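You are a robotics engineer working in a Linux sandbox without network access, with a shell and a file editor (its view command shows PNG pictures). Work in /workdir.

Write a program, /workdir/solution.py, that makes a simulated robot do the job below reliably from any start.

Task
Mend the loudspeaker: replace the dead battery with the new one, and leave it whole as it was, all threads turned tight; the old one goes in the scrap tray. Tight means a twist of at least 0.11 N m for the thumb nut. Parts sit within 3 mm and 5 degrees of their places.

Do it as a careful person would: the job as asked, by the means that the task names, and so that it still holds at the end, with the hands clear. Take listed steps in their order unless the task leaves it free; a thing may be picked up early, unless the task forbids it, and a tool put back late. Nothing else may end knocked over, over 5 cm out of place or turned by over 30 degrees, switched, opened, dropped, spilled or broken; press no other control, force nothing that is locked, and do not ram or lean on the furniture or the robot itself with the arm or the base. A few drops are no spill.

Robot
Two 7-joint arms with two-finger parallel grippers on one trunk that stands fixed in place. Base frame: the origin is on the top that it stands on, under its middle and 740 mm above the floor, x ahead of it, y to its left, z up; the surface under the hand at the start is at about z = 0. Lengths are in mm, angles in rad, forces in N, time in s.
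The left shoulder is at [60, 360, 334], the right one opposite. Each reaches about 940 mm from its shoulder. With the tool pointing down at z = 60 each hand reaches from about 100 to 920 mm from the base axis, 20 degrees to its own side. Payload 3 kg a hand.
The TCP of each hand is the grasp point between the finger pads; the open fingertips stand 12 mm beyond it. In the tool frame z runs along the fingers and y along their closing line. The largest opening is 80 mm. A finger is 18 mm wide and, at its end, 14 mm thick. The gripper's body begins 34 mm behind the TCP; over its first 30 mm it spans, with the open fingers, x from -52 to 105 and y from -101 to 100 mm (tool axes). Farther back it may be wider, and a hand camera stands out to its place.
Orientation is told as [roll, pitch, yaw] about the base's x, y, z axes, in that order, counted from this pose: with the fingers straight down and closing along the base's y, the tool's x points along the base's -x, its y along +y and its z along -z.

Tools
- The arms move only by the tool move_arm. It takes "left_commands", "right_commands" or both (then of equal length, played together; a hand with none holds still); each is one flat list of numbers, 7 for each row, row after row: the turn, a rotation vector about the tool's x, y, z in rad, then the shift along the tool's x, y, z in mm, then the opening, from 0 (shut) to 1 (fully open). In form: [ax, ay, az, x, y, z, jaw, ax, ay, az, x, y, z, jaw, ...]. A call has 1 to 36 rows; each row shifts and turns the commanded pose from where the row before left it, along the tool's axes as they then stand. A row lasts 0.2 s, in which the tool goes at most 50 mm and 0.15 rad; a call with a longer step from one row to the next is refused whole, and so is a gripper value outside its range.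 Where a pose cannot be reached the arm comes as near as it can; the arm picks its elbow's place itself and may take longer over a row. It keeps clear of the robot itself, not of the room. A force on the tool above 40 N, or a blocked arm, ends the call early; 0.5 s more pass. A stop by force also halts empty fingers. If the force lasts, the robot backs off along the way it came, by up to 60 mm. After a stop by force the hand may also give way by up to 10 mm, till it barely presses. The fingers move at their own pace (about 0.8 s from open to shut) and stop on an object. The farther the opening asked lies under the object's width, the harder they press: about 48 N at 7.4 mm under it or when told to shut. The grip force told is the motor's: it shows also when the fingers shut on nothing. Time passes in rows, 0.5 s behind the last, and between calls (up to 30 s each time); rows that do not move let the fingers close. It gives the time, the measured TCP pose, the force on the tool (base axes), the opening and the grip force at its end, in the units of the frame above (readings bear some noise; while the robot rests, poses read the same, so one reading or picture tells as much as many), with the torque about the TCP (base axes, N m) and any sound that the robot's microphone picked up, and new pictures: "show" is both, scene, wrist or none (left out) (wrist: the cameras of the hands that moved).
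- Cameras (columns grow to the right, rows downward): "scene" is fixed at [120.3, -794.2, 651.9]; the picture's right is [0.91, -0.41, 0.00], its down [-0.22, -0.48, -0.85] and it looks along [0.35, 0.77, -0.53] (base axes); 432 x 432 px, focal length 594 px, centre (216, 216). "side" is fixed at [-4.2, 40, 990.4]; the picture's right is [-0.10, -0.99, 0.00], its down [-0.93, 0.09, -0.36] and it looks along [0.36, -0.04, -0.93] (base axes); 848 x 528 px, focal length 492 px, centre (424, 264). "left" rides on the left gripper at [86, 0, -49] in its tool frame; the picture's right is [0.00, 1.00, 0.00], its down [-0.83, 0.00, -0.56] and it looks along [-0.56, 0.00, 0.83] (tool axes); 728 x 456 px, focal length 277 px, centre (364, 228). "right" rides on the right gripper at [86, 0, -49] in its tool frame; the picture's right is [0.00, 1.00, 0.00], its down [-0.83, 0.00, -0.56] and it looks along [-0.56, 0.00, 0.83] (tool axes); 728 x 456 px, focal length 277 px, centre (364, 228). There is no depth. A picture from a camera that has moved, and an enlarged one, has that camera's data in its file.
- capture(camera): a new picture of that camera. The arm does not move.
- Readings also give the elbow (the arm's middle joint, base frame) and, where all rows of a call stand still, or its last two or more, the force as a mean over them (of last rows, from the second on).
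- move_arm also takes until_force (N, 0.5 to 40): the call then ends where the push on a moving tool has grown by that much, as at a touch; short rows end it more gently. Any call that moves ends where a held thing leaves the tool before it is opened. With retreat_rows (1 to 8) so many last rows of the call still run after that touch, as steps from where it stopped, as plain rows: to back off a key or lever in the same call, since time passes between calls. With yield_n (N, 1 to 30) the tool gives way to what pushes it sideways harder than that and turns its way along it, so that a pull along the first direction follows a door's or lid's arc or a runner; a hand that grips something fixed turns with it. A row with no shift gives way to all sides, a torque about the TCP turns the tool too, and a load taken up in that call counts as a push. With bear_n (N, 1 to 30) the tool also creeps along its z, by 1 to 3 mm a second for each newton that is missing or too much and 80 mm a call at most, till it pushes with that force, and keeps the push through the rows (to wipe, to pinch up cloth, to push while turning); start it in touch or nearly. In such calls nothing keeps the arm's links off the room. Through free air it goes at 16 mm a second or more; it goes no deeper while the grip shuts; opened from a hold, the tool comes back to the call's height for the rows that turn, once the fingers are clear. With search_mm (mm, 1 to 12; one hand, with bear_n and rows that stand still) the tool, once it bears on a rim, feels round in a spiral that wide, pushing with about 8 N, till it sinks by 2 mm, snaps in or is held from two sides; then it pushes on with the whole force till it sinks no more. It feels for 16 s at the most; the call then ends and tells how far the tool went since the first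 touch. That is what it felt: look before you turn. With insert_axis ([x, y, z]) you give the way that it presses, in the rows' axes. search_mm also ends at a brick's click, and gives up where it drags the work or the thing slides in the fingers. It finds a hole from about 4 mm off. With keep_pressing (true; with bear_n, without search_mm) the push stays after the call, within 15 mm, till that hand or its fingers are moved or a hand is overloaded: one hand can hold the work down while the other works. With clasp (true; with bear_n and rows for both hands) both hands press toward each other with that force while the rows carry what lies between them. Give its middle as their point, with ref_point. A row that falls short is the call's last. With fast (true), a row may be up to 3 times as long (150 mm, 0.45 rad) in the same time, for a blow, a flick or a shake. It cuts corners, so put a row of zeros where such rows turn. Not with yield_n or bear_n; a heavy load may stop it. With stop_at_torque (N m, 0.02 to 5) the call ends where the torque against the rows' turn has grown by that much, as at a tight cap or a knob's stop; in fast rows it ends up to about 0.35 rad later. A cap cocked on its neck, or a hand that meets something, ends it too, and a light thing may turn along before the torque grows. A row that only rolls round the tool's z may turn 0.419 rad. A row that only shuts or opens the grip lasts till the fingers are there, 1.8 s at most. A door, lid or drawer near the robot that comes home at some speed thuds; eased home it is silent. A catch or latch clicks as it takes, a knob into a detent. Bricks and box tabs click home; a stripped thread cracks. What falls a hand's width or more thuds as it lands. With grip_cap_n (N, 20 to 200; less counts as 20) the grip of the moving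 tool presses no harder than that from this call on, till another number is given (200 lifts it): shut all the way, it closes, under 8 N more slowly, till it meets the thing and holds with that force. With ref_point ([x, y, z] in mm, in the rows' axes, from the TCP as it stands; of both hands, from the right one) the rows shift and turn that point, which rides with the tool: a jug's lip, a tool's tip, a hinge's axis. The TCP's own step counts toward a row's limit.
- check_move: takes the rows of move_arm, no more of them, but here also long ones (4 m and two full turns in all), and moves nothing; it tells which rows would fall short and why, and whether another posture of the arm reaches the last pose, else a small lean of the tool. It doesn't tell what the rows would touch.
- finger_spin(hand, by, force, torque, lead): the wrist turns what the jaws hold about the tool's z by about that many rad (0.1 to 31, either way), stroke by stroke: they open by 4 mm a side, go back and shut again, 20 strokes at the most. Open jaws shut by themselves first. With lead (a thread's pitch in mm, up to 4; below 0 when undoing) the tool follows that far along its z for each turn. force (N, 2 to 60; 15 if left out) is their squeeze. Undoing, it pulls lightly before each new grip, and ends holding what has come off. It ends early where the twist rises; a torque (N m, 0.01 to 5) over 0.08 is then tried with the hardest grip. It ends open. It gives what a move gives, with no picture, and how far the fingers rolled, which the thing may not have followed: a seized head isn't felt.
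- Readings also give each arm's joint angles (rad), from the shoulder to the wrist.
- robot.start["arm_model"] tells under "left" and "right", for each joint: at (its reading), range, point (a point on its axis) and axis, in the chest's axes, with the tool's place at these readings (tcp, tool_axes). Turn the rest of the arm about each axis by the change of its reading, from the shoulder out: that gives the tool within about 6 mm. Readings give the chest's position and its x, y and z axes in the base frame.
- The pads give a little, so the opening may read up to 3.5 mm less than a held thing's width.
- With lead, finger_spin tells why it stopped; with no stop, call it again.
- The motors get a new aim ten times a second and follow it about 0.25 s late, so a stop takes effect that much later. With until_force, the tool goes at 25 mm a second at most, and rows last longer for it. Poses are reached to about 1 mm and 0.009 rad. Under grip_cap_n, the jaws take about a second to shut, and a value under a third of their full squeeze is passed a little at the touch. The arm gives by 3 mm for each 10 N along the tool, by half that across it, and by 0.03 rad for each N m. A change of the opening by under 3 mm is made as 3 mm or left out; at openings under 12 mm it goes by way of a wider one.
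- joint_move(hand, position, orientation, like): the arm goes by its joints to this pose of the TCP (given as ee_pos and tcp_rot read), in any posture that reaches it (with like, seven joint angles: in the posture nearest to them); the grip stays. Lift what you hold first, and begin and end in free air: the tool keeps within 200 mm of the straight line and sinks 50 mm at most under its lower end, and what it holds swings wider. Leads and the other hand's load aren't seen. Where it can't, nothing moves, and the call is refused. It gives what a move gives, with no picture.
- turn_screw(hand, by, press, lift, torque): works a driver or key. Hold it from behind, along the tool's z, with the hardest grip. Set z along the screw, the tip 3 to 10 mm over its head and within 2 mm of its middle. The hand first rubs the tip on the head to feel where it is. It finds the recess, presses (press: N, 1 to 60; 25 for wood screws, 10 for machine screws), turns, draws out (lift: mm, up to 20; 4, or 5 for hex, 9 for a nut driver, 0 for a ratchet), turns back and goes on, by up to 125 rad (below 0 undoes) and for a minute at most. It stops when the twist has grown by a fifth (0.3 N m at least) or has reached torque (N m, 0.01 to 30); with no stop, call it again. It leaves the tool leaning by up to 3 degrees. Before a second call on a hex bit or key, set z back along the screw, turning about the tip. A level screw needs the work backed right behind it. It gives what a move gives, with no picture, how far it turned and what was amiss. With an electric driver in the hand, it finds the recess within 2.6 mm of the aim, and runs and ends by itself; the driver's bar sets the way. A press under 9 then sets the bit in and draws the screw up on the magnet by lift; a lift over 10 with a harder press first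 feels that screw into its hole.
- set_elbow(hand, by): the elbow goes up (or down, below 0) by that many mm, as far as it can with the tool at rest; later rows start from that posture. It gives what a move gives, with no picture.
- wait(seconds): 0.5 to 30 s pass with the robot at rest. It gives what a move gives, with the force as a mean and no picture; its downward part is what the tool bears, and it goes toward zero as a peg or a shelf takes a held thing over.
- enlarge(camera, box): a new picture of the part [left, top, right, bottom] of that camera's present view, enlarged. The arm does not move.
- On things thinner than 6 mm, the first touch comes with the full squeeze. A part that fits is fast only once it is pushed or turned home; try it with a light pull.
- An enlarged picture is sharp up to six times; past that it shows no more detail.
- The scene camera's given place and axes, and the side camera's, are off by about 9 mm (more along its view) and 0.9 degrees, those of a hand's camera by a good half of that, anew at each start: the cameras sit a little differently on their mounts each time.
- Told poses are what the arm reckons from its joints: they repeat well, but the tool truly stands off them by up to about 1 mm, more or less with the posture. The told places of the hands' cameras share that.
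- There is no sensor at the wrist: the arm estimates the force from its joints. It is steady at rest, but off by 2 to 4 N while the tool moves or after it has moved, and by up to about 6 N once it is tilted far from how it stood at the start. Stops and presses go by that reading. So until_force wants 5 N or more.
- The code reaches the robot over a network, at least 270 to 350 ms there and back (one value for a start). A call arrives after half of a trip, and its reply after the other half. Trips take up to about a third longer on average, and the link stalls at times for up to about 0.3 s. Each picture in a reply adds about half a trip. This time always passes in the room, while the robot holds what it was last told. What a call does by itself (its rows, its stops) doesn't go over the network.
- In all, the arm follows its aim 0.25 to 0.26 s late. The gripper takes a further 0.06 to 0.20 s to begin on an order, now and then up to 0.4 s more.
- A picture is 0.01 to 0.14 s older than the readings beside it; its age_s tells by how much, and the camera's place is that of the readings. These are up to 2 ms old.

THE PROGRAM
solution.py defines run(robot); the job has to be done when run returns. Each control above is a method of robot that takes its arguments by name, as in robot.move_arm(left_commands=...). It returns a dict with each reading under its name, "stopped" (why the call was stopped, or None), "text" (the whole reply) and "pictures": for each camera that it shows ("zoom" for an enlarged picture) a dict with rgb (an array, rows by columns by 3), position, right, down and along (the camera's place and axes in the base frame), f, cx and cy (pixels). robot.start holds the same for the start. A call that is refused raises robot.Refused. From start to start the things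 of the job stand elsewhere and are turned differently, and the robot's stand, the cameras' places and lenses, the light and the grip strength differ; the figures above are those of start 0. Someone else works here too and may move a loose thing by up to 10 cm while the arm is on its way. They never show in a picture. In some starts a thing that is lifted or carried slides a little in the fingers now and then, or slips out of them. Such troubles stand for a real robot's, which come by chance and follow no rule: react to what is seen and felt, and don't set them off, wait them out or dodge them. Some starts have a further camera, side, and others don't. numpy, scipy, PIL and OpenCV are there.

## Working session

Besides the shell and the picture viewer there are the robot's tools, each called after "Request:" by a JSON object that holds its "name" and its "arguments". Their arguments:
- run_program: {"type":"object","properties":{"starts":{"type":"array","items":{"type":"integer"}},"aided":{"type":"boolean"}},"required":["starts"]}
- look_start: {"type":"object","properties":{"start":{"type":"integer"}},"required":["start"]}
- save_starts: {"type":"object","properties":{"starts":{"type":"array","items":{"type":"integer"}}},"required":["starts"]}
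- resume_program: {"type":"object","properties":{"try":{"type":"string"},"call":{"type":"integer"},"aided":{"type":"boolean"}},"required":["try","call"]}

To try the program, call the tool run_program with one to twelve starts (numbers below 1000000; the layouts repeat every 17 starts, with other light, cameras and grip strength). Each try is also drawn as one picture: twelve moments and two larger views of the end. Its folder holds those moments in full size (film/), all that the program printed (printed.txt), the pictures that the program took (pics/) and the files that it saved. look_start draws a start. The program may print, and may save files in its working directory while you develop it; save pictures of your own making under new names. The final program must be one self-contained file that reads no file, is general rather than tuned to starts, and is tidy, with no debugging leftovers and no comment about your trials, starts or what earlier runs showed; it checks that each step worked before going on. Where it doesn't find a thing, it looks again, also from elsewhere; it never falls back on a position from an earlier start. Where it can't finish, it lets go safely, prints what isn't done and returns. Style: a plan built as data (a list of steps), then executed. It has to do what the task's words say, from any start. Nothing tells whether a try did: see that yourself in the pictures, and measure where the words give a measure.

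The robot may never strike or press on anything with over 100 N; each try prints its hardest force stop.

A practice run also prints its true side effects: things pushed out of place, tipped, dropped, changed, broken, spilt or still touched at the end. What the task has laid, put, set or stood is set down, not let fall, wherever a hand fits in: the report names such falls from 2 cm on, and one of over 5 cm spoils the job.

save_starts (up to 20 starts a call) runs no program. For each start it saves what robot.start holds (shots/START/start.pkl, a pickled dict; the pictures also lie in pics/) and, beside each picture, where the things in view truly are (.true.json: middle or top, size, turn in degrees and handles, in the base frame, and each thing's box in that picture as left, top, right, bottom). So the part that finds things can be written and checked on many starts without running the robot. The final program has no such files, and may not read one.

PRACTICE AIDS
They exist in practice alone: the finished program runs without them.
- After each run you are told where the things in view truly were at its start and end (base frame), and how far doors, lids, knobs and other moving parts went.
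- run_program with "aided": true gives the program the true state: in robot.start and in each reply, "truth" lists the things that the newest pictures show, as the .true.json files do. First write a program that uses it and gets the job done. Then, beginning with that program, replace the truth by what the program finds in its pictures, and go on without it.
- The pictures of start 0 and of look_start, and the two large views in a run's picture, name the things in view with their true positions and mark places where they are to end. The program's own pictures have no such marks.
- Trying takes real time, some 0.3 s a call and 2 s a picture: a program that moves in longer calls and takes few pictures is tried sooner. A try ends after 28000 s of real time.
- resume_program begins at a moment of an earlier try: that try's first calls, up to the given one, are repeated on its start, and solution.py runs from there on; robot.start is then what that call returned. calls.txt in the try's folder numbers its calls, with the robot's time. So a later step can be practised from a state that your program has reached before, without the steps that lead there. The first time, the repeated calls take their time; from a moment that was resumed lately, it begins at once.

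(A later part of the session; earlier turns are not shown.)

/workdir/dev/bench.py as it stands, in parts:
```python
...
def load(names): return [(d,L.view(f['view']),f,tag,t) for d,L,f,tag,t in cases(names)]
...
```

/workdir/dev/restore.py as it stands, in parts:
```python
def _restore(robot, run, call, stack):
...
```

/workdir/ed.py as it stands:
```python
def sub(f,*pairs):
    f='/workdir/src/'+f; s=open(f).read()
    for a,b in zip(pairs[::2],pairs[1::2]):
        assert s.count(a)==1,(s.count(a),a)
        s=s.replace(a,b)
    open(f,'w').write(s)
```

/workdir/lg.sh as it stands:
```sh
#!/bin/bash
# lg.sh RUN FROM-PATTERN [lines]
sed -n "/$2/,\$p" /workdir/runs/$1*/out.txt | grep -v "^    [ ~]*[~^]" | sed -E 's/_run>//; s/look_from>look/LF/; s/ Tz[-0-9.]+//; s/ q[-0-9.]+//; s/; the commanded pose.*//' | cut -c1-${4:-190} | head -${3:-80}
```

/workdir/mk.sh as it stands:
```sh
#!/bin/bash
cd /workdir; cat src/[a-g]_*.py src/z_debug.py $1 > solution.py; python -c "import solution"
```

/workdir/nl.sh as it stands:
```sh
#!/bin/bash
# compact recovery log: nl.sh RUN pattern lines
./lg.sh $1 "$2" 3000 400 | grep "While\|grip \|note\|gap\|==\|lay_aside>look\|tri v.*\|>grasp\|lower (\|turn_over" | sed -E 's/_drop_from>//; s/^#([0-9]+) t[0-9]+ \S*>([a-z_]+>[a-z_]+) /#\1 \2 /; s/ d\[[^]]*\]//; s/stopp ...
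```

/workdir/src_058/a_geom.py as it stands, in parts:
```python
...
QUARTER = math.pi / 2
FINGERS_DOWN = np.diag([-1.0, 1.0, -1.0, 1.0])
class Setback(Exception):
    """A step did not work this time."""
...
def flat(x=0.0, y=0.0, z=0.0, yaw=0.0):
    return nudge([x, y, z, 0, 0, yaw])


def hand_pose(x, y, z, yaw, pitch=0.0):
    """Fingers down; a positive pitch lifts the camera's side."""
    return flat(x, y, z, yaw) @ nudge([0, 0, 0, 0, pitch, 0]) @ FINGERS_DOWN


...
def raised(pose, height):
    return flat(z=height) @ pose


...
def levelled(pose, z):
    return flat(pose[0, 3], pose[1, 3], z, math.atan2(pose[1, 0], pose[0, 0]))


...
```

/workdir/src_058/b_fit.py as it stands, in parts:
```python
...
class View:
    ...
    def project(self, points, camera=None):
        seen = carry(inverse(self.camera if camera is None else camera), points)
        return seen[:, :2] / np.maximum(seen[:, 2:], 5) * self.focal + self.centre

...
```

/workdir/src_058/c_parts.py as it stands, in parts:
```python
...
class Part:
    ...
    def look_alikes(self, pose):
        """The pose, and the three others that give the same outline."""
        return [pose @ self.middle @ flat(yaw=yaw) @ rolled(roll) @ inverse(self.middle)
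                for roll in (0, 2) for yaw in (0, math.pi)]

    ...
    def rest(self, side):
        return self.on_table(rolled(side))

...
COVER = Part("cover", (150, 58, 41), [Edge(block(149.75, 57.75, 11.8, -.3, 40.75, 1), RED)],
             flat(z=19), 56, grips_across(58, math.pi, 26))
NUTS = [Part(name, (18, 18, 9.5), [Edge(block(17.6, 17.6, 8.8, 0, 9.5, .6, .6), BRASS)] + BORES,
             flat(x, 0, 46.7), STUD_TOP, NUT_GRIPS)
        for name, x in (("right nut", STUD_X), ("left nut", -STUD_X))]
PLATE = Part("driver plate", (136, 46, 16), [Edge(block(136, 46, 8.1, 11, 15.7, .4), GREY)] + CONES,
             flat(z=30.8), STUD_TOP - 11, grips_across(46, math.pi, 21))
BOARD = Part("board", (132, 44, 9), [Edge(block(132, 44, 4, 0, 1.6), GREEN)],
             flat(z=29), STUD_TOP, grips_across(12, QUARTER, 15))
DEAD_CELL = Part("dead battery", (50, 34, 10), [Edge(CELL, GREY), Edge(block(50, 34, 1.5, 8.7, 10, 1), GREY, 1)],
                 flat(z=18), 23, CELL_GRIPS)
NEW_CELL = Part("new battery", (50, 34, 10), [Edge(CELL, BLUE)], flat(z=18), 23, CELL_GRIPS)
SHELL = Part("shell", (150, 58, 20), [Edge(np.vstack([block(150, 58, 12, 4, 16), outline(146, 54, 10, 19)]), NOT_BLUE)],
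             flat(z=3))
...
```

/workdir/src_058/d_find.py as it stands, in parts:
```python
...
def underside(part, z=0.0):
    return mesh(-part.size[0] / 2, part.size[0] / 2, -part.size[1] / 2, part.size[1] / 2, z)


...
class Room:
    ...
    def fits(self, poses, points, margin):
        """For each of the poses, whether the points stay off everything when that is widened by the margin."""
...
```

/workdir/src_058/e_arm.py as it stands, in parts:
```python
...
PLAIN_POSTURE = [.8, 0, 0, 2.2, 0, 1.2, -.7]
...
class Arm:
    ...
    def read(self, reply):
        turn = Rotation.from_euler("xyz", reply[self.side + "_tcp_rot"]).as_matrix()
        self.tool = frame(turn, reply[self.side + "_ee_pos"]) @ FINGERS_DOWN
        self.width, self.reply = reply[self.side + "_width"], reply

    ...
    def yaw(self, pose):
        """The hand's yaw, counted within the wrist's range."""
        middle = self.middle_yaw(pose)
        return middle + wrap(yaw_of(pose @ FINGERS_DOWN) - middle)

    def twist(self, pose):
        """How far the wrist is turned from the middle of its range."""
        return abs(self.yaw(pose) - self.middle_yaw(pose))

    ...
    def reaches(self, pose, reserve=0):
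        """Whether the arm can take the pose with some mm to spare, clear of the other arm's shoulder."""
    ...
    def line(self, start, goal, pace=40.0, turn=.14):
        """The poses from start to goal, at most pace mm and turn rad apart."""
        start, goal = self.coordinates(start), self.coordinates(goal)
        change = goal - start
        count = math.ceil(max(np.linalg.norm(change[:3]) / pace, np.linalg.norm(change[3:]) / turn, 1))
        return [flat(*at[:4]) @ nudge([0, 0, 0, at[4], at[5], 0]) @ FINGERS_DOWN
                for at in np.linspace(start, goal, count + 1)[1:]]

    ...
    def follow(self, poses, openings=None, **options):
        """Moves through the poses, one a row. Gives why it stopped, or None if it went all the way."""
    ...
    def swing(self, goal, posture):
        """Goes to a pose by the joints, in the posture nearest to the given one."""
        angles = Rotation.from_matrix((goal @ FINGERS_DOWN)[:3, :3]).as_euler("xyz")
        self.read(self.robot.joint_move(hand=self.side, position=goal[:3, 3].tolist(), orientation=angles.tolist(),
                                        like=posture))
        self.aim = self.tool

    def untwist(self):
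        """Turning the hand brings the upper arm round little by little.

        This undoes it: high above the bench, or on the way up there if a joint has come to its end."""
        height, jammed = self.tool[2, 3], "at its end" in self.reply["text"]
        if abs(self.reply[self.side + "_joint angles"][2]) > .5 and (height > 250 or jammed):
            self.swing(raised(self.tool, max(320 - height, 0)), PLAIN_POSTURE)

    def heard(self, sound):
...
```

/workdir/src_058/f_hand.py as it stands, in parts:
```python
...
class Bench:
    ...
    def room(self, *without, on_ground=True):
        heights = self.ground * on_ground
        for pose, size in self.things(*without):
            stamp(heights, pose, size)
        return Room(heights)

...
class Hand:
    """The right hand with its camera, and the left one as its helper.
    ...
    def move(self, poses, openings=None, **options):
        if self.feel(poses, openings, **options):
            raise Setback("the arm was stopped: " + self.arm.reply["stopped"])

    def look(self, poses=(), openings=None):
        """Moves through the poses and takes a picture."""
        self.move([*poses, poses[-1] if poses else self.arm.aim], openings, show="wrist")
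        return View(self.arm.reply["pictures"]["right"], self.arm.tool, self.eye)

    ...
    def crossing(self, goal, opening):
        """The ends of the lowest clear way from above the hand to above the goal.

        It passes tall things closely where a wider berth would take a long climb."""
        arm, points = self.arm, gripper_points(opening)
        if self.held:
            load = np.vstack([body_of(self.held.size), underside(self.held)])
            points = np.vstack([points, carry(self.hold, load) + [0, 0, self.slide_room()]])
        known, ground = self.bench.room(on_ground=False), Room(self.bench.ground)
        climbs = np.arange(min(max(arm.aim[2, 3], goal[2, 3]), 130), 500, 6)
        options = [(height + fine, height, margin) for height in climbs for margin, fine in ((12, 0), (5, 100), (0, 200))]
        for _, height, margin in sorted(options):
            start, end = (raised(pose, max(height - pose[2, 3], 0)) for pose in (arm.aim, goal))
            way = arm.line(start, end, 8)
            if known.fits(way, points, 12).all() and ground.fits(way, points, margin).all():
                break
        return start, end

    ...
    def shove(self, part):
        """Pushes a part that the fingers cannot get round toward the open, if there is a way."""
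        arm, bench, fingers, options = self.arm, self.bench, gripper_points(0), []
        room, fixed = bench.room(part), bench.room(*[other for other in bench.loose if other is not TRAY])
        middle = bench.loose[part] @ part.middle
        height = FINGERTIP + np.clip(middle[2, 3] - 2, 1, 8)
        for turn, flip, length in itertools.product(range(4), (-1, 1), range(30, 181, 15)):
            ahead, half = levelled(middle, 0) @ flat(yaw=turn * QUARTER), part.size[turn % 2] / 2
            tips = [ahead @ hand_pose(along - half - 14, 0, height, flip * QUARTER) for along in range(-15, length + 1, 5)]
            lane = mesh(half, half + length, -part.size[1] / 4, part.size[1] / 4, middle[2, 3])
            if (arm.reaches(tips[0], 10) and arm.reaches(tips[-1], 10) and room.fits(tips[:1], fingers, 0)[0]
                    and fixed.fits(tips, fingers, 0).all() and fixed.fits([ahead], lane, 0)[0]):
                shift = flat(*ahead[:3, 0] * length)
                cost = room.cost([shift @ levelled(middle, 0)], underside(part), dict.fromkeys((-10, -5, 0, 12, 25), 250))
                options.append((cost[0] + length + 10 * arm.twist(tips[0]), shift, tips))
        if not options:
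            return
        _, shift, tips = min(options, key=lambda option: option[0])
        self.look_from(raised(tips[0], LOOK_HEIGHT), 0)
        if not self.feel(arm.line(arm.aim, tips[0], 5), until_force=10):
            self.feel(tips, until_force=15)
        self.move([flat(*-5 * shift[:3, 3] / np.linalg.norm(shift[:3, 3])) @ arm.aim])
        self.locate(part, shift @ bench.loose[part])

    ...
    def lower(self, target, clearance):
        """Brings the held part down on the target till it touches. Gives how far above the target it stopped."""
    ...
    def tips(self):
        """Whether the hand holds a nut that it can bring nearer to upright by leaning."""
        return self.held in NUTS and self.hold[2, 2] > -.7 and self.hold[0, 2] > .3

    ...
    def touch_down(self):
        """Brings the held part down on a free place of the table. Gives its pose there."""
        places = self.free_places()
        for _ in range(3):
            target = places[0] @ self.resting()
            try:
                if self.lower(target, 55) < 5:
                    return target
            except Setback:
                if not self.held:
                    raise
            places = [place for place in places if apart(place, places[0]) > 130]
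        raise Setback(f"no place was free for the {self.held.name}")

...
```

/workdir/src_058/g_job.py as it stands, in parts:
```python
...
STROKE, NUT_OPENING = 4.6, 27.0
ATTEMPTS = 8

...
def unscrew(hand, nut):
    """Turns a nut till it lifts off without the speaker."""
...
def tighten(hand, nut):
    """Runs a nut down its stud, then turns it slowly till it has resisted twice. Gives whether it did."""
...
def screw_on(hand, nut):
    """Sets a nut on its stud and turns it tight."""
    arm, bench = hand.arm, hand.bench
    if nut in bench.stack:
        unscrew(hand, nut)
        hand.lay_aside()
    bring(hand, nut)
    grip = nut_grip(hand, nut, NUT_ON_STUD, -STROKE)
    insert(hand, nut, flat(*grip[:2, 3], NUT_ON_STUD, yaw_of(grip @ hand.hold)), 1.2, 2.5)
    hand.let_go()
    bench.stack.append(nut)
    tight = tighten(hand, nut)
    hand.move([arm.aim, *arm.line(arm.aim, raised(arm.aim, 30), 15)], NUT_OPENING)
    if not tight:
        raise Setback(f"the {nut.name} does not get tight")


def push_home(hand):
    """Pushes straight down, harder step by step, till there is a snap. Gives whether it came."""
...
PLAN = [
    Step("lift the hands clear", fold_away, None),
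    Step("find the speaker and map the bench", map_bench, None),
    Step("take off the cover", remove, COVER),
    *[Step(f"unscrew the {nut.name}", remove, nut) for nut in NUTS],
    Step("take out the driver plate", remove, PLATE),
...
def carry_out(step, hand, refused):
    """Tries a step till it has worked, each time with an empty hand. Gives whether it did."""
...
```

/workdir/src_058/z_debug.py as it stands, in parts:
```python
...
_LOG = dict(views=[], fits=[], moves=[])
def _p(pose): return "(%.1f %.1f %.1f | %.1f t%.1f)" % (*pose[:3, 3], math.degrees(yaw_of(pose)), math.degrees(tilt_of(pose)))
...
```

View /workdir/runs/059_start88/film.png

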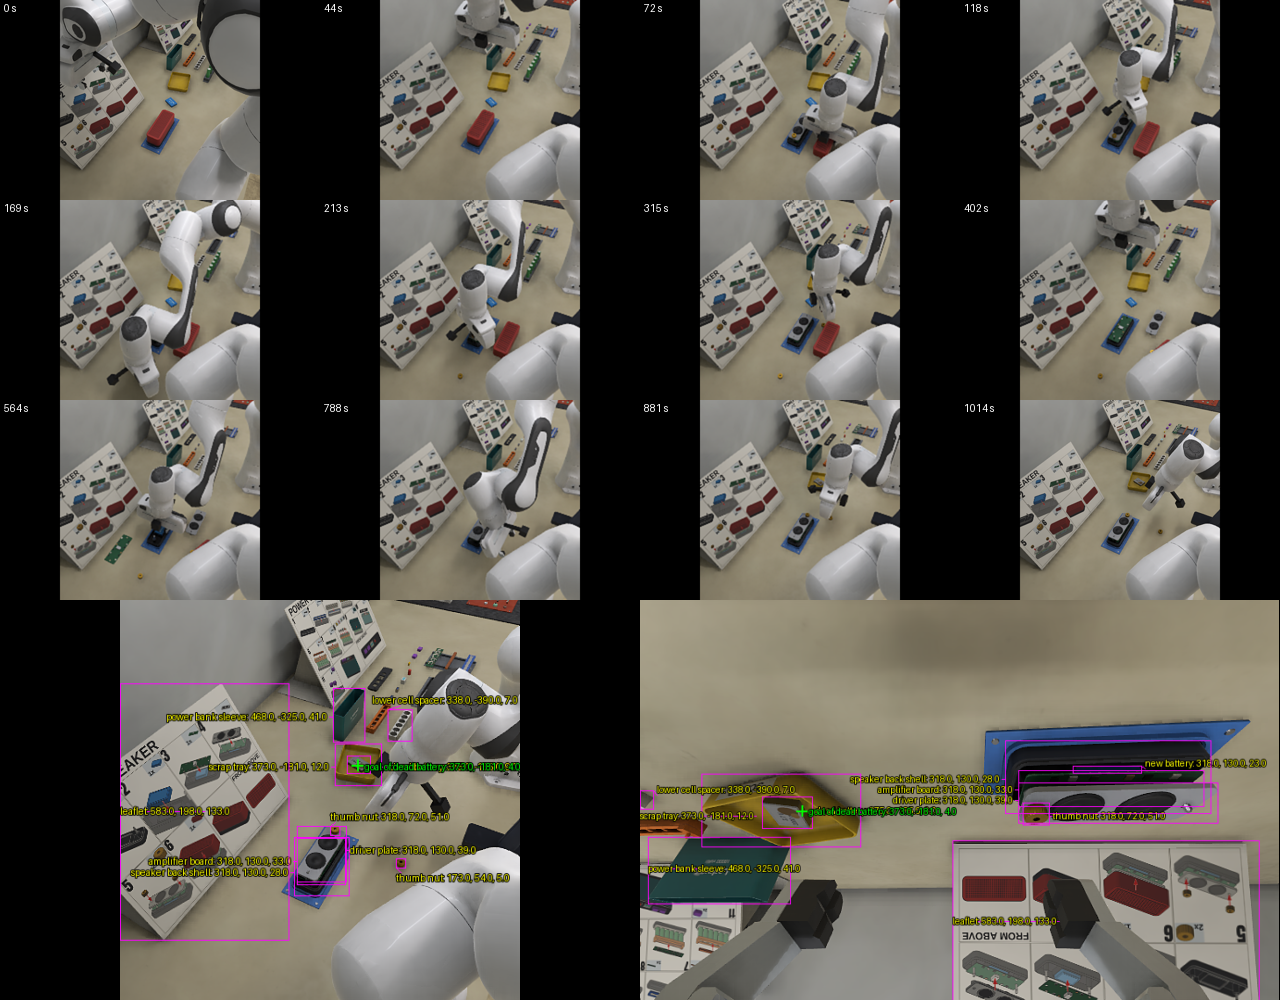

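```bash
cd /workdir; grep -n "note left nut (248" -A14 runs/059_start88/out.txt | sed -E 's/_drop_from>//; s/_run>//; s/ d\[[^]]*\]//' | cut -c1-150; grep "^#25[0-8]" runs/059_start88/out.txt | sed -E 's/.* (q[-0-9.]+).*/\1/' | tr '\n' ' '; echo; ./nl.sh 059_start93 "== screw the left" 70 150
```

```text
137:     note left nut (248.5 54.8 0.0 | 129.7 t0.0)
138-     grip 4 0 True c16.5
139-#88 t315 remove>inspect>shove>look_from>look (272.8 26.5 75.4 | 39.7 t0.2) F[-1.3, 1.9, 0.5] Tz0.23 w0.0 q0.1
140-#89 t319 remove>inspect>shove (273.2 26.1 15.2 | 39.7 t0.2) F[0.1, 1.0, -0.2] Tz0.19 w0.0 q0.0
141-#90 t326 remove>inspect>shove (177.2 141.9 15.4 | 39.7 t0.3) F[0.2, 0.8, 1.0] Tz0.08 w0.0 q0.0
142-#91 t327 remove>inspect>shove (180.2 137.0 15.0 | 39.7 t0.2) F[0.0, 1.2, 0.2] Tz0.18 w0.0 q0.0
143-#92 t332 remove>inspect>shove>locate>look_down>look_from>look (299.7 126.4 321.1 | 90.2 t17.2) F[-0.9, 2.0, -0.6] Tz0.15 w79.7 q0.1
144-#93 t334 remove>inspect>shove>locate>look_down>look_from>look (269.0 216.7 320.1 | 90.2 t17.2) F[0.2, 1.1, -0.3] Tz0.22 w79.7 q0.1
145-#94 t337 remove>inspect>shove>locate>look_down>look_from>look (349.6 36.7 319.8 | 90.2 t17.1) F[-0.5, 2.2, -1.7] Tz0.19 w79.7 q0.0
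146-     tri v32 left nut ['(166.9 161.6 5.9 | 6.0 t1.7) a0.86'] TRUE [([249.0, 55.0, 5.0], 123.0, 180, [0.0, 10.0]), ([296.0, 336.0, 5.0], 117.0, 0, 
147-#95 t346 remove>inspect>shove>locate>look_round>look_from>look (168.0 161.6 96.0 | 89.9 t0.4) F[-1.1, 0.2, 0.7] Tz0.19 w79.7 q0.1
148-#96 t351 remove>inspect>shove>locate>look_round>look_from>look (167.7 161.6 96.0 | -149.9 t0.4) F[-0.4, 1.2, -1.1] Tz0.19 w79.7 q0.5
149-#97 t358 remove>inspect>shove>locate>look_round>look_from>look (167.7 162.0 96.0 | -0.1 t0.3) F[0.1, 1.5, -1.6] Tz0.12 w79.7 q-0.1
150-     tri v35 left nut ['(166.3 161.2 4.5 | 3.0 t1.1) a0.55'] TRUE []
151-     fit v35 left nut (166.3 161.2 -0.3 | 3.0 t1.1) -> (166.3 161.3 -0.3 | 5.4 t1.2) a0.50
q-0.0 q0.1 q0.4 q-0.1 q-1.0 q-0.8 q-0.8 q-0.8 q-1.6 
== screw the left nut tight
     grip 0 0 True c0
     grip 0 0 True c0
     grip 0 0 True c-1
#175 fetch>grasp (325.3 -159.1 14 | -0.6 t0.3) F[1.7, -0.4, 0.3] w28
#176 grasp>look (325.2 -159.1 14.1 | -0.6 t0.3) F[1.6, -0.5, 0.5] w16.9
While DROPPING left nut (321.9 -45.6 73.4 | -68 t0.1)
While trying to screw the left nut tight: the left nut slipped out of the fingers.
     tri v70 left nut ['(398 -71.6 8 | 27 t42.8) a0.53', '(420.9 -229.5 22 | 93.8 t101.1) a0.29'] TRUE [<398, -72, 5 y-140 t180>, <318, -28, 51 y-54 t
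     tri v73 left nut ['(398.3 -71.6 4.5 | 2.1 t1.7) a0.85'] TRUE [<398, -72, 5 y-140 t180>, <318, -28, 51 y-54 t0>]
     note left nut (398.3 -71.6 0 | -50.5 t0)
     grip 7 0 True c26.6
     grip 7 0 True c26.6
     grip 7 0 True c25.6
#187 fetch>grasp (397.6 -71.4 13.7 | 9.7 t0.2) F[0.1, -1.3, 0.9] w27.1
#188 grasp>look (397.6 -71.4 13.8 | 9.3 t0.2) F[-0.3, -1.3, 0.8] w16.6
While DROPPING left nut (378.6 -33.9 127.7 | 4.9 t0.2)
While trying to screw the left nut tight: the left nut slipped out of the fingers.
     tri v80 left nut ['(377.2 -27.6 6.4 | -1.4 t3.1) a0.83', '(347.2 -328.6 36 | -3.9 t91.2) a0.19'] TRUE [<377, -28, 5 y-76 t180>, <318, -28, 51 y-5
     tri v83 left nut ['(377 -27.8 4.1 | 4.5 t2.6) a0.86'] TRUE [<377, -28, 5 y-76 t180>, <318, -28, 51 y-54 t0>]
     note left nut (377.1 -27.9 0 | -84.3 t0)
     grip 17 0 False c19.9
     grip 17 0 False c19.9
     grip 17 0 False c18.9
#199 fetch>grasp (376.6 -27.9 15.7 | 6 t17.2) F[1, 0.7, 0.4] w27.2
#200 grasp>look (376.6 -27.8 15.9 | 6 t17.2) F[1.1, 0.5, 0.7] w16.7
#202 touch_down>lower (235.4 185.2 15.7 | -0.4 t17.1) F[1.1, -0.7, 0.4] w16.7 TOUCH
     gap -0.2
#204 lay_aside>look (235 184.7 76.3 | -0.5 t17.1) F[1.1, -1.6, -0.3] w26.6
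     grip 0 0 True c0
     grip 0 0 True c0
     grip 0 0 True c-1
#206 fetch>grasp (235.6 184.4 14.4 | 89.6 t0.2) F[2.2, 0.5, 1.1] w27.7
#207 grasp>look (235.7 184.4 14.6 | 89.6 t0.1) F[2.1, 0.4, 1.3] w16.6
#209 insert>lower (319.3 87.5 66.9 | -123.2 t0.2) F[0.5, -1.6, 0.2] w16.6 TOUCH
     gap 0.9
While trying to screw the left nut tight: the left nut does not get tight.
#277 touch_down>lower (260.2 224.4 17.9 | -133.5 t0.1) F[-0.1, 0.1, 0.4] w16.1 TOUCH
#278 touch_down>lower (260.3 224.6 17.9 | -133.5 t0.1) F[0.1, -0.3, 0.2] w16.1 TOUCH
     gap 3.9
#281 lay_aside>look (260 223.7 77.5 | -133.5 t0.3) F[0.2, -1.2, 0.2] w26.2
     grip 0 0 True c0
     grip 0 0 True c0
     grip 0 0 True c-1
#284 fetch>grasp (261.4 224 14.1 | 90.9 t0.2) F[1, -0.6, -0.1] w27.2
#285 grasp>look (261.2 223.9 14 | 91.2 t0.1) F[1.1, -0.2, 0] w16.8
#287 insert>lower (319.6 87.4 66.3 | -123.3 t0.2) F[0.2, -0.3, 0] w16.8 TOUCH
     gap 0.9
While trying to screw the left nut tight: the left nut does not get tight.
#355 touch_down>lower (261 224.1 18.5 | -128.2 t0.1) F[1.2, -0.7, 0.1] w16.1 TOUCH
#356 touch_down>lower (261 224 18.5 | -128.2 t0.1) F[1.3, -0.9, 0.2] w16.1 TOUCH
     gap 4.1
#359 lay_aside>look (260.6 223.6 78.7 | -128.2 t0.1) F[1.4, -3, -1.3] w26.2
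     grip 0 0 True c0
     grip 0 0 True c0
     grip 0 0 True c-1
#362 fetch>grasp (260.4 223.9 14.2 | 90.4 t0.1) F[0.5, -0.9, 0] w27.2
#363 grasp>look (260.5 223.8 14.2 | 90.4 t0.1) F[0.5, -0.9, 0] w16.4
#365 insert>lower (319 87.2 60.7 | -123.2 t0.3) F[0.7, -0.9, 1.3] w16.4
     gap -4.9
#367 touch_down>lower (309.6 230.1 14.1 | -179.8 t0.1) F[2.3, -1.9, -0.2] w16.4 TOUCH
     gap -0.1
#369 lay_aside>look (309.8 230.1 74.5 | -179.9 t0.2) F[1, -1.3, 0.2] w26.4
     tri v120 left nut ['(309.6 229.9 8.2 | 1.9 t5.4) a0.83'] TRUE [<309, 230, 5 y-72 t180>]
     tri v123 left nut ['(309.3 230.3 4.1 | 1 t0.6) a0.99'] TRUE [<309, 230, 5 y-72 t180>]
     note left nut (309.2 230.4 9.5 | 0 t180)
While trying to screw the left nut tight: the left nut did not go into its place.
     tri v127 left nut ['(309.2 230.5 5.7 | 1 t2.9) a0.83'] TRUE [<309, 230, 5 y-72 t180>]
     tri v130 left nut ['(309.2 230.2 4.2 | 12.1 t1.3) a0.99'] TRUE [<309, 230, 5 y-72 t180>]
     note left nut (309.2 230.3 9.5 | 0 t180)
```

```bash
cd /workdir; sed -n '256,260p' runs/059_start88/calls.txt | cut -c1-80; sed -n '184,188p' runs/059_start93/calls.txt | cut -c1-80; grep "^#18[3-6] " runs/059_start93/out.txt | cut -c1-140; cat > dev/x9.py <<'E'
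def _run(robot):
    hand = Hand(robot); _LOG["hand"] = hand; arm = hand.arm
    def q(): print("While q", np.round(arm.reply["right_joint angles"], 2).tolist(), np.round(arm.reply["right_elbow"]).tolist(), _p(arm.tool @ FINGERS_DOWN))
    q()
    for k in range(2):
        try:
            r = robot.set_elbow(hand="right", by=300); arm.read(r); q(); print("While", [l for l in r["text"].split("\n") if "elbow" in l and "_elbow" not in l])
        except robot.Refused as e: print("While refused", e)
    arm.aim = arm.tool
    arm.follow(arm.line(arm.aim, raised(arm.aim, 180))); q()
    r = robot.set_elbow(hand="right", by=300); arm.read(r); q()
E
./mk.sh dev/x9.py
```

```text
256 998.5 s move_arm
257 1000.1 s move_arm
258 1003.3 s move_arm
259 1005.2 s move_arm
260 1007.0 s move_arm
184 679.0 s move_arm
185 686.1 s move_arm
186 690.5 s move_arm
187 695.3 s move_arm
188 697.0 s move_arm
#183 t676 _run>recover>locate>look_round>_drop_from>look_from>look (360.8 -49.1 87.4 | 149.9 t28.4) d[0.2, 1.0, 0.4] F[0.7, 0.5, -1.5] Tz0.0
#184 t679 _run>recover>locate>look_round>_drop_from>look_from>look (398.3 -71.5 178.0 | 120.1 t0.2) d[0.3, 0.1, -0.0] F[0.4, -1.3, -0.7] Tz0
#185 t686 _run>screw_on>bring>inspect_speaker>_drop_from>look_from>look (317.8 29.9 111.7 | 90.1 t0.3) d[-0.6, -0.1, -0.1] F[1.1, -0.2, -0.8
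#186 t690 _run>screw_on>bring>fetch>inspect>_drop_from>look_from>look (398.0 -70.8 74.3 | 9.7 t0.2) d[-0.3, 0.8, 0.0] F[0.8, -0.8, 0.4] Tz0.
```

Request:
{"name": "resume_program", "arguments": {"try": "059_start88", "call": 258, "aided": true}}

```text
start 88: the program ran to its end; ended at 1007 s after 3 calls; force stops 0; side effects: none; picture: runs/060_start88/film.png
truly, at the start (base frame, mm): new battery middle [352.0, -41.0, 5.0], turned -27.0 degrees; grille cover middle [318.0, 130.0, 40.0], turned -90.0 degrees; scrap tray top [373.0, -181.0, 4.0], turned 103.0 degrees; leaflet middle [583.0, 198.0, 133.0], turned -93.0 degrees; power bank sleeve middle [468.0, -325.0, 41.0], turned -90.0 degrees; speaker back shell middle [318.0, 130.0, 28.0], turned -90.0 degrees; scrap tray middle [373.0, -181.0, 12.0], turned -77.0 degrees; upper cell spacer middle [403.0, -390.0, 12.0], turned -90.0 degrees; leaflet middle [637.0, -590.0, 133.0], turned -90.0 degrees; lower cell spacer middle [338.0, -390.0, 7.0], turned -90.0 degrees; round cell middle [258.0, -280.0, 36.0], turned -90.0 degrees
truly, at the end (base frame, mm): new battery middle [318.0, 130.0, 23.0], turned -91.0 degrees; amplifier board middle [318.0, 130.0, 33.0], turned -91.0 degrees; driver plate middle [318.0, 130.0, 39.0], turned -91.0 degrees; thumb nut middle [173.0, 54.0, 5.0], turned 32.0 degrees; thumb nut middle [318.0, 72.0, 51.0], turned -137.0 degrees; grille cover middle [107.0, 189.0, 21.0], turned -107.0 degrees; dead battery middle [375.0, -185.0, 9.0], turned 163.0 degrees; scrap tray top [373.0, -181.0, 4.0], turned 103.0 degrees; speaker back shell middle [318.0, 130.0, 28.0], turned -90.0 degrees; scrap tray middle [373.0, -181.0, 12.0], turned -77.0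 degrees; round cell middle [258.0, -348.0, 36.0], turned -90.0 degrees; leaflet middle [583.0, 198.0, 133.0], turned -93.0 degrees; power bank sleeve middle [468.0, -325.0, 41.0], turned -90.0 degrees; lower cell spacer middle [338.0, -390.0, 7.0], turned -90.0 degrees; upper cell spacer middle [403.0, -390.0, 12.0], turned -90.0 degrees
While q [2.85, 0.22, -1.63, 2.74, -0.53, 0.37, 1.85] [23.0, -263.0, 644.0] (234.5 5.9 132.1 | -6.8 t23.3)
While q [2.85, 0.22, -1.62, 2.74, -0.53, 0.37, 1.85] [23.0, -263.0, 644.0] (234.3 6.4 132.2 | -6.9 t23.3)
While []
While q [2.85, 0.22, -1.62, 2.74, -0.53, 0.37, 1.85] [23.0, -263.0, 644.0] (234.3 6.4 132.2 | -6.9 t23.3)
While []
CRASH Traceback (most recent call last): cpu 0
```

```bash
cd /workdir; for r in 059_start85 058_start94; do grep -B4 -A0 "out of reach, app" runs/$r/out.txt | sed -E 's/_drop_from>//g; s/_run>//; s/look_from>look/LF/; s/ F\[[^]]*\] Tz[-0-9.]+//; s/right hand out of reach, approached as far as the arm can/OOR/' | cut -c1-250; echo; done; grep -l "out of reach, app" runs/0[3-5][0-9]*/out.txt | tr '\n' ' '; grep -B8 -A3 "did not go into" runs/059_start87/out.txt | sed -E 's/_drop_from>//g; s/_run>//; s/look_from>look/LF/; s/ F\[[^]]*\] Tz[-0-9.]+//' | cut -c1-170 | head -8
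```

```text
     grip 0 0 True c0.0
#130 t497 fit>bring>fetch>inspect>LF (201.3 -104.6 77.4 | 118.0 t0.1) d[0.0, 0.1, 0.1] w79.7 q-1.0
     fit v61 new battery (201.3 -104.7 0.0 | -62.1 t0.0) -> (201.5 -104.5 0.0 | -62.3 t0.0) a1.00 TRUE [201.0, -104.0] -62.0 0 z0.0
     grip 0 0 True c-1.0
#131 t500 fit>bring>fetch>grasp (201.1 -105.0 69.0 | 118.0 t0.2) d[-0.4, -0.5, 51.7] w43.7 q-1.7 OOR: row 5 (row 5: joint 4 at its end (1 is at the shoulder); short by 5.0 mm and 0.0 rad)
While trying to put in the new battery: a pose was out of reach.
#132 t501 survey>look_down>LF (201.1 -104.9 69.7 | 118.0 t0.2) d[-136.5, -39.2, -290.3] w43.7 q-1.7 OOR: row 1 (row 1: joint 4 at its end (1 is at the shoulder); short by 19.0 mm and 0.0 rad)

     gap 1.6
#192 t742 recover>set_right>lay_aside>let_go (296.2 -99.6 27.6 | 179.6 t16.7) d[-0.4, 0.8, -0.1] w55.1 q-2.1
#193 t743 recover>set_right>lay_aside>look (295.5 -100.5 87.3 | 179.6 t16.7) d[-1.1, -0.1, -0.4] w55.1 q-1.8
     fit v96 driver plate (265.0 -100.0 0.0 | 0.1 t0.0) -> (261.1 -99.7 0.0 | -0.3 t0.0) a0.86 TRUE [261.0, -99.0] 0.0 0 z0.0
#194 t747 fit>bring>inspect_speaker>LF (309.0 59.6 103.5 | 127.5 t12.7) d[-9.7, -113.4, 0.5] w79.9 q-1.6 OOR: row 10 (row 10: joint 1 at its end (1 is at the shoulder); short by 9.0 mm and 0.052 rad)

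runs/030_start37/out.txt runs/030_start44/out.txt runs/031_start56/out.txt runs/031_start61/out.txt runs/033_start61/out.txt runs/033_start65/out.txt runs/033_start67/out.txt runs/033_start84/out.txt runs/034_start67/out.txt runs/034_start84/out.txt runs/037_start67/out.txt runs/037_start70/out.txt runs/037_start71/out.txt runs/037_start72/out.txt runs/038_start73/out.txt runs/039_start74/out.txt runs/039_start75/out.txt runs/039_start78/out.txt runs/040_start74/out.txt runs/040_start75/out.txt runs/042_start75/out.txt runs/058_start94/out.txt runs/059_start85/out.txt runs/059_start88/out.txt #229 t872 screw_on>insert>lay_aside>locate>look_round>LF (398.9 260.1 94.2 | -150.1 t0.1) d[-0.3, -0.3, -0.2] w80.0 q0.6
#230 t880 screw_on>insert>lay_aside>locate>look_round>LF (399.0 259.8 94.2 | -29.9 t0.2) d[-0.2, -0.6, -0.2] w80.0 q-0.2
     tri v110 left nut ['(399.0 259.8 4.8 | 16.4 t1.0) a1.00'] TRUE [([398.0, 260.0, 5.0], -59.0, 180, [0.0, 10.0])]
     fit v110 left nut (399.1 259.8 0.0 | 16.4 t1.0) -> (399.1 259.7 0.1 | -1.1 t1.4) a0.99 TRUE [398.0, 260.0] -59.0 180 z0.0
     fit v110 left nut (399.1 259.8 0.0 | -163.6 t1.0) -> (399.0 259.7 0.1 | -168.5 t1.5) a0.99 TRUE [398.0, 260.0] -59.0 180 z0.0
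     fit v110 left nut (398.9 259.8 9.5 | 141.0 t179.0) -> (398.9 259.8 9.5 | 94.3 t179.1) a0.99 TRUE [398.0, 260.0] -59.0 180 z0.0
     fit v110 left nut (398.9 259.8 9.5 | -39.0 t179.0) -> (398.9 259.8 9.6 | -103.0 t178.9) a0.99 TRUE [398.0, 260.0] -59.0 180 z0.0
     note left nut (399.0 259.7 9.5 | 0.0 t180.0)
```

```bash
cd /workdir; cat > dev/x10.py <<'E'
def _run(robot):
    hand = Hand(robot); _LOG["hand"] = hand; arm = hand.arm
    L = pickle.load(open("/workdir/runs/059_start93/log.pkl", "rb")); hand.eye.mount, hand.eye.table_colour = L["mount"], L["table"]
    out = []
    def shot(c):
        v = hand.look(); p = v.project(np.array([c]))[0].round()
        z = robot.enlarge(camera="right", box=[int(p[0] - 30), int(p[1] - 30), int(p[0] + 30), int(p[1] + 30)])["pictures"]["zoom"]
        print("While", z["rgb"].shape, z["f"], z["cx"], z["cy"]); out.append(cv2.resize(z["rgb"], (360, 360), interpolation=cv2.INTER_CUBIC))
    shot([398.3, -71.6, 9.5])
    hand.move(arm.line(arm.aim, raised(arm.aim, 80)))
    hand.move(arm.line(arm.aim, hand_pose(318, -28, 150, .2)))
    hand.move(arm.line(arm.aim, hand_pose(318, -28, 121, .2))); shot([318, -28, 56.2])
    cv2.imwrite("zz.png", np.hstack(out)[..., ::-1])
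E
./mk.sh dev/x10.py
```

```text
(no output)
```

Request:
{"name": "resume_program", "arguments": {"try": "059_start93", "call": 186}}

```text
start 93: the program ran to its end; ended at 699 s after 7 calls; force stops 0; side effects: none; picture: runs/061_start93/film.png
truly, at the start (base frame, mm): new battery middle [226.0, 200.0, 5.0], turned 66.0 degrees; grille cover middle [318.0, 30.0, 40.0], turned -90.0 degrees; scrap tray top [381.0, -281.0, 4.0], turned 93.0 degrees; power bank sleeve middle [468.0, -425.0, 41.0], turned -90.0 degrees; leaflet middle [523.0, 59.0, 133.0], turned -88.0 degrees; scrap tray middle [381.0, -281.0, 12.0], turned -87.0 degrees; upper cell spacer middle [403.0, -490.0, 12.0], turned -90.0 degrees; round cell middle [258.0, -380.0, 36.0], turned -90.0 degrees; lower cell spacer middle [338.0, -490.0, 7.0], turned -90.0 degrees; round cell middle [258.0, -414.0, 36.0], turned -90.0 degrees; round cell middle [258.0, -448.0, 36.0], turned -90.0 degrees; speaker back shell middle [318.0, 30.0, 28.0], turned -90.0 degrees; round cell middle [258.0, -482.0, 36.0], turned -90.0 degrees; leaflet middle [637.0, -690.0, 133.0], turned -90.0 degrees
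truly, at the end (base frame, mm): new battery middle [318.0, 30.0, 23.0], turned -90.0 degrees; amplifier board middle [318.0, 30.0, 33.0], turned -90.0 degrees; driver plate middle [318.0, 30.0, 39.0], turned -90.0 degrees; thumb nut middle [398.0, -72.0, 5.0], turned -140.0 degrees; thumb nut middle [318.0, -28.0, 51.0], turned -54.0 degrees; grille cover middle [205.0, 36.0, 21.0], turned -90.0 degrees; dead battery middle [381.0, -282.0, 9.0], turned -87.0 degrees; scrap tray top [381.0, -281.0, 4.0], turned 93.0 degrees; speaker back shell middle [318.0, 30.0, 28.0], turned -90.0 degrees; leaflet middle [523.0, 59.0, 133.0], turned -88.0 degrees; scrap tray middle [381.0, -281.0, 12.0], turned -87.0 degrees; round cell middle [258.0, -380.0, 36.0], turned -90.0 degrees; round cell middle [258.0, -414.0, 36.0], turned -90.0 degrees; power bank sleeve middle [468.0, -425.0, 41.0], turned -90.0 degrees; round cell middle [258.0, -448.0, 36.0], turned -90.0 degrees
While (456, 728, 3) 2108.4 341.2 106.4
While (456, 728, 3) 2108.4 333.6 114.0 cpu 0
```

View /workdir/runs/061_start93/zz.png

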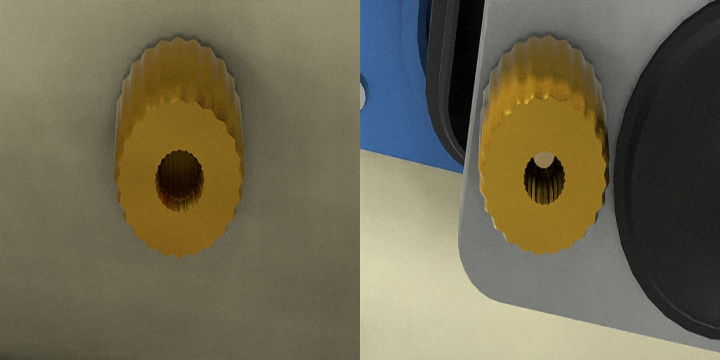

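```bash
cd /workdir; cat > _e.py <<'E'
from ed import sub
sub('e_arm.py',
'''        height, jammed = self.tool[2, 3], "at its end" in self.reply["text"]
        if abs(self.reply[self.side + "_joint angles"][2]) > .5 and (height > 250 or jammed):
            self.swing(raised(self.tool, max(320 - height, 0)), PLAIN_POSTURE)
''','''        x, y, z = self.tool[:3, 3]
        if "at its end" in self.reply["text"]:
            self.swing(hand_pose(max(x, 270), y, max(z, 320), self.yaw(self.tool)), PLAIN_POSTURE)
        elif z > 250 and abs(self.reply[self.side + "_joint angles"][2]) > .5:
            self.swing(self.tool, PLAIN_POSTURE)

    def lifted(self, pose, height):
        """The pose brought up to that height; upright, if the arm cannot take it there as it leans."""
        high = raised(pose, max(height - pose[2, 3], 0))
        return high if height < pose[2, 3] + 30 or self.reaches(high, 10) else hand_pose(*high[:3, 3], self.yaw(high))
''')
sub('f_hand.py',
'''            start, end = (raised(pose, max(height - pose[2, 3], 0)) for pose in (arm.aim, goal))
''','''            start, end = arm.lifted(arm.aim, height), arm.lifted(goal, height)
''',
'''                if self.lower(target, 55) < 5:''','''                if self.lower(target, 55) < 6:''',
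'''        for turn, flip, length in itertools.product(range(4), (-1, 1), range(30, 181, 15)):
            ahead, half = levelled(middle, 0) @ flat(yaw=turn * QUARTER), part.size[turn % 2] / 2
''','''        turns = np.arange(0, 4, .25 if part in NUTS else 1)
        for turn, flip, length in itertools.product(turns, (-1, 1), range(30, 181, 15)):
            ahead, half = levelled(middle, 0) @ flat(yaw=turn * QUARTER), part.size[int(turn) % 2] / 2
''',
'''                cost = room.cost([shift @ levelled(middle, 0)], underside(part), dict.fromkeys((-10, -5, 0, 12, 25), 250))
                options.append((cost[0] + length + 10 * arm.twist(tips[0]), shift, tips))
''','''                goal, crowded = shift @ levelled(middle, 0), not room.fits([ahead], lane, 0)[0]
                cost = room.cost([goal], underside(part), dict.fromkeys((-10, -5, 0, 12, 25), 250))[0]
                if arm.reaches(hand_pose(*goal[:2, 3], 20, QUARTER), 30 + 70 * crowded):
                    options.append((cost + 1500 * crowded + length + 10 * arm.twist(tips[0]), shift, tips))
''')
sub('g_job.py',
'''    if not tight:
        raise Setback(f"the {nut.name} does not get tight")
''','''    if not tight:
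        unscrew(hand, nut)
        hand.hold = nut.look_alikes(hand.hold)[2]
        raise Setback(f"the {nut.name} does not get tight, so it is taken to be upside down")
''','ATTEMPTS = 8','ATTEMPTS = 12')
E
python3 _e.py; rm _e.py; grep -n "def untwist" -A14 src/e_arm.py
cat > dev/x11.py <<'E'
exec(open("/workdir/dev/restore.py").read())
def _run(robot):
    x, y, z = robot.start["right_ee_pos"]; t = robot.start["time_s"]
    if t > 990:   # jammed, or before the jam
        hand = _restore(robot, "059_start88", 258, [SHELL, NEW_CELL, BOARD, PLATE, NUTS[0]]); b = hand.bench
        b.loose[COVER] = flat(107, 191, 0, math.radians(-107.2)); b.loose[NUTS[1]] = flat(234.7, 4.5) @ NUTS[1].rest(2)
        steps = PLAN[-3:]
    elif t < 400:  # before the shove
        hand = _restore(robot, "059_start88", 87, [SHELL, DEAD_CELL, BOARD, PLATE]); b = hand.bench
        b.loose[NUTS[1]] = flat(248.5, 54.8, 0, math.radians(129.7)); steps = [PLAN[4]]
    else:
        hand = _restore(robot, "059_start93", 207, [SHELL, NEW_CELL, BOARD, PLATE, NUTS[0]]); b = hand.bench
        b.loose.pop(NUTS[1], None); b.stack.append(NUTS[1])
        try:
            tight = tighten(hand, NUTS[1]); print("While tight", tight)
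            hand.move([hand.arm.aim, *hand.arm.line(hand.arm.aim, raised(hand.arm.aim, 30), 15)], NUT_OPENING)
            unscrew(hand, NUTS[1]); hand.hold = NUTS[1].look_alikes(hand.hold)[2]
        except Setback as e: print("While", e)
        steps = PLAN[-3:]
    for s in steps:
        if not carry_out(s, hand, robot.Refused): print("Not done", s.aim); return
    print("The loudspeaker done")
E
./mk.sh dev/x11.py
```

```text
127:    def untwist(self):
128-        """Turning the hand brings the upper arm round little by little.
129-
130-        This undoes it: high above the bench, or on the way up there if a joint has come to its end."""
131-        x, y, z = self.tool[:3, 3]
132-        if "at its end" in self.reply["text"]:
133-            self.swing(hand_pose(max(x, 270), y, max(z, 320), self.yaw(self.tool)), PLAIN_POSTURE)
134-        elif z > 250 and abs(self.reply[self.side + "_joint angles"][2]) > .5:
135-            self.swing(self.tool, PLAIN_POSTURE)
136-
137-    def lifted(self, pose, height):
138-        """The pose brought up to that height; upright, if the arm cannot take it there as it leans."""
139-        high = raised(pose, max(height - pose[2, 3], 0))
140-        return high if height < pose[2, 3] + 30 or self.reaches(high, 10) else hand_pose(*high[:3, 3], self.yaw(high))
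141-
```

Request:
{"name": "resume_program", "arguments": {"try": "059_start88", "call": 258, "aided": true}}

```text
start 88: the program ran to its end; ended at 1376 s after 97 calls; force stops 0; side effects: none; picture: runs/062_start88/film.png
truly, at the start (base frame, mm): new battery middle [352.0, -41.0, 5.0], turned -27.0 degrees; grille cover middle [318.0, 130.0, 40.0], turned -90.0 degrees; scrap tray top [373.0, -181.0, 4.0], turned 103.0 degrees; leaflet middle [583.0, 198.0, 133.0], turned -93.0 degrees; power bank sleeve middle [468.0, -325.0, 41.0], turned -90.0 degrees; speaker back shell middle [318.0, 130.0, 28.0], turned -90.0 degrees; scrap tray middle [373.0, -181.0, 12.0], turned -77.0 degrees; upper cell spacer middle [403.0, -390.0, 12.0], turned -90.0 degrees; leaflet middle [637.0, -590.0, 133.0], turned -90.0 degrees; lower cell spacer middle [338.0, -390.0, 7.0], turned -90.0 degrees; round cell middle [258.0, -280.0, 36.0], turned -90.0 degrees
truly, at the end (base frame, mm): amplifier board middle [318.0, 130.0, 33.0], turned -91.0 degrees; driver plate middle [318.0, 130.0, 39.0], turned -90.0 degrees; thumb nut middle [318.0, 188.0, 51.0], turned 99.0 degrees; thumb nut middle [318.0, 72.0, 51.0], turned -136.0 degrees; grille cover middle [318.0, 130.0, 40.0], turned -90.0 degrees; dead battery middle [375.0, -185.0, 9.0], turned 163.0 degrees; scrap tray top [373.0, -181.0, 4.0], turned 103.0 degrees; speaker back shell middle [318.0, 130.0, 28.0], turned -90.0 degrees; leaflet middle [583.0, 198.0, 133.0], turned -93.0 degrees; scrap tray middle [373.0, -181.0, 12.0], turned -77.0 degrees
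While trying to screw the left nut tight: a pose was out of reach.
While trying to screw the left nut tight: a pose was out of reach.
The loudspeaker done cpu 24
```

Request:
{"name": "resume_program", "arguments": {"try": "059_start88", "call": 87, "aided": true}}

```text
start 88: the program ran to its end; ended at 364 s after 12 calls; force stops 0; side effects: none; picture: runs/063_start88/film.png
truly, at the start (base frame, mm): new battery middle [352.0, -41.0, 5.0], turned -27.0 degrees; grille cover middle [318.0, 130.0, 40.0], turned -90.0 degrees; scrap tray top [373.0, -181.0, 4.0], turned 103.0 degrees; leaflet middle [583.0, 198.0, 133.0], turned -93.0 degrees; power bank sleeve middle [468.0, -325.0, 41.0], turned -90.0 degrees; speaker back shell middle [318.0, 130.0, 28.0], turned -90.0 degrees; scrap tray middle [373.0, -181.0, 12.0], turned -77.0 degrees; upper cell spacer middle [403.0, -390.0, 12.0], turned -90.0 degrees; leaflet middle [637.0, -590.0, 133.0], turned -90.0 degrees; lower cell spacer middle [338.0, -390.0, 7.0], turned -90.0 degrees; round cell middle [258.0, -280.0, 36.0], turned -90.0 degrees
truly, at the end (base frame, mm): new battery middle [352.0, -41.0, 5.0], turned -27.0 degrees; amplifier board middle [318.0, 131.0, 34.0], turned -90.0 degrees; driver plate middle [318.0, 131.0, 39.0], turned -90.0 degrees; thumb nut middle [247.0, 12.0, 5.0], turned 139.0 degrees; thumb nut middle [296.0, 336.0, 5.0], turned 117.0 degrees; grille cover middle [206.0, 126.0, 21.0], turned -90.0 degrees; dead battery middle [318.0, 131.0, 23.0], turned -90.0 degrees; speaker back shell middle [318.0, 130.0, 28.0], turned -90.0 degrees; scrap tray middle [373.0, -181.0, 12.0], turned -77.0 degrees; round cell middle [258.0, -280.0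, 36.0], turned -90.0 degrees; round cell middle [258.0, -348.0, 36.0], turned -90.0 degrees; leaflet middle [583.0, 198.0, 133.0], turned -93.0 degrees; power bank sleeve middle [468.0, -325.0, 41.0], turned -90.0 degrees
The loudspeaker done cpu 7
```

Request:
{"name": "resume_program", "arguments": {"try": "059_start93", "call": 210, "aided": true}}

```text
start 93: the program crashed; ended at 793 s after 0 calls; force stops 0; side effects: none; picture: runs/064_start93/film.png
truly, at the start (base frame, mm): new battery middle [226.0, 200.0, 5.0], turned 66.0 degrees; grille cover middle [318.0, 30.0, 40.0], turned -90.0 degrees; scrap tray top [381.0, -281.0, 4.0], turned 93.0 degrees; power bank sleeve middle [468.0, -425.0, 41.0], turned -90.0 degrees; leaflet middle [523.0, 59.0, 133.0], turned -88.0 degrees; scrap tray middle [381.0, -281.0, 12.0], turned -87.0 degrees; upper cell spacer middle [403.0, -490.0, 12.0], turned -90.0 degrees; round cell middle [258.0, -380.0, 36.0], turned -90.0 degrees; lower cell spacer middle [338.0, -490.0, 7.0], turned -90.0 degrees; round cell middle [258.0, -414.0, 36.0], turned -90.0 degrees; round cell middle [258.0, -448.0, 36.0], turned -90.0 degrees; speaker back shell middle [318.0, 30.0, 28.0], turned -90.0 degrees; round cell middle [258.0, -482.0, 36.0], turned -90.0 degrees; leaflet middle [637.0, -690.0, 133.0], turned -90.0 degrees
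truly, at the end (base frame, mm): amplifier board middle [318.0, 30.0, 33.0], turned -90.0 degrees; driver plate middle [318.0, 30.0, 39.0], turned -90.0 degrees; thumb nut middle [318.0, 89.0, 51.0], turned 59.0 degrees; thumb nut middle [318.0, -28.0, 51.0], turned -54.0 degrees; grille cover middle [205.0, 36.0, 21.0], turned -90.0 degrees; dead battery middle [381.0, -282.0, 9.0], turned -87.0 degrees; scrap tray top [381.0, -281.0, 4.0], turned 93.0 degrees; speaker back shell middle [318.0, 30.0, 28.0], turned -90.0 degrees; leaflet middle [523.0, 59.0, 133.0], turned -88.0 degrees; scrap tray middle [381.0, -281.0, 12.0], turned -87.0 degrees
Traceback (most recent call last):
  File "solution.py", line 1580, in run
    h = _LOG.pop("hand"); e = _LOG.pop("eye", None)
KeyError: 'hand'
```

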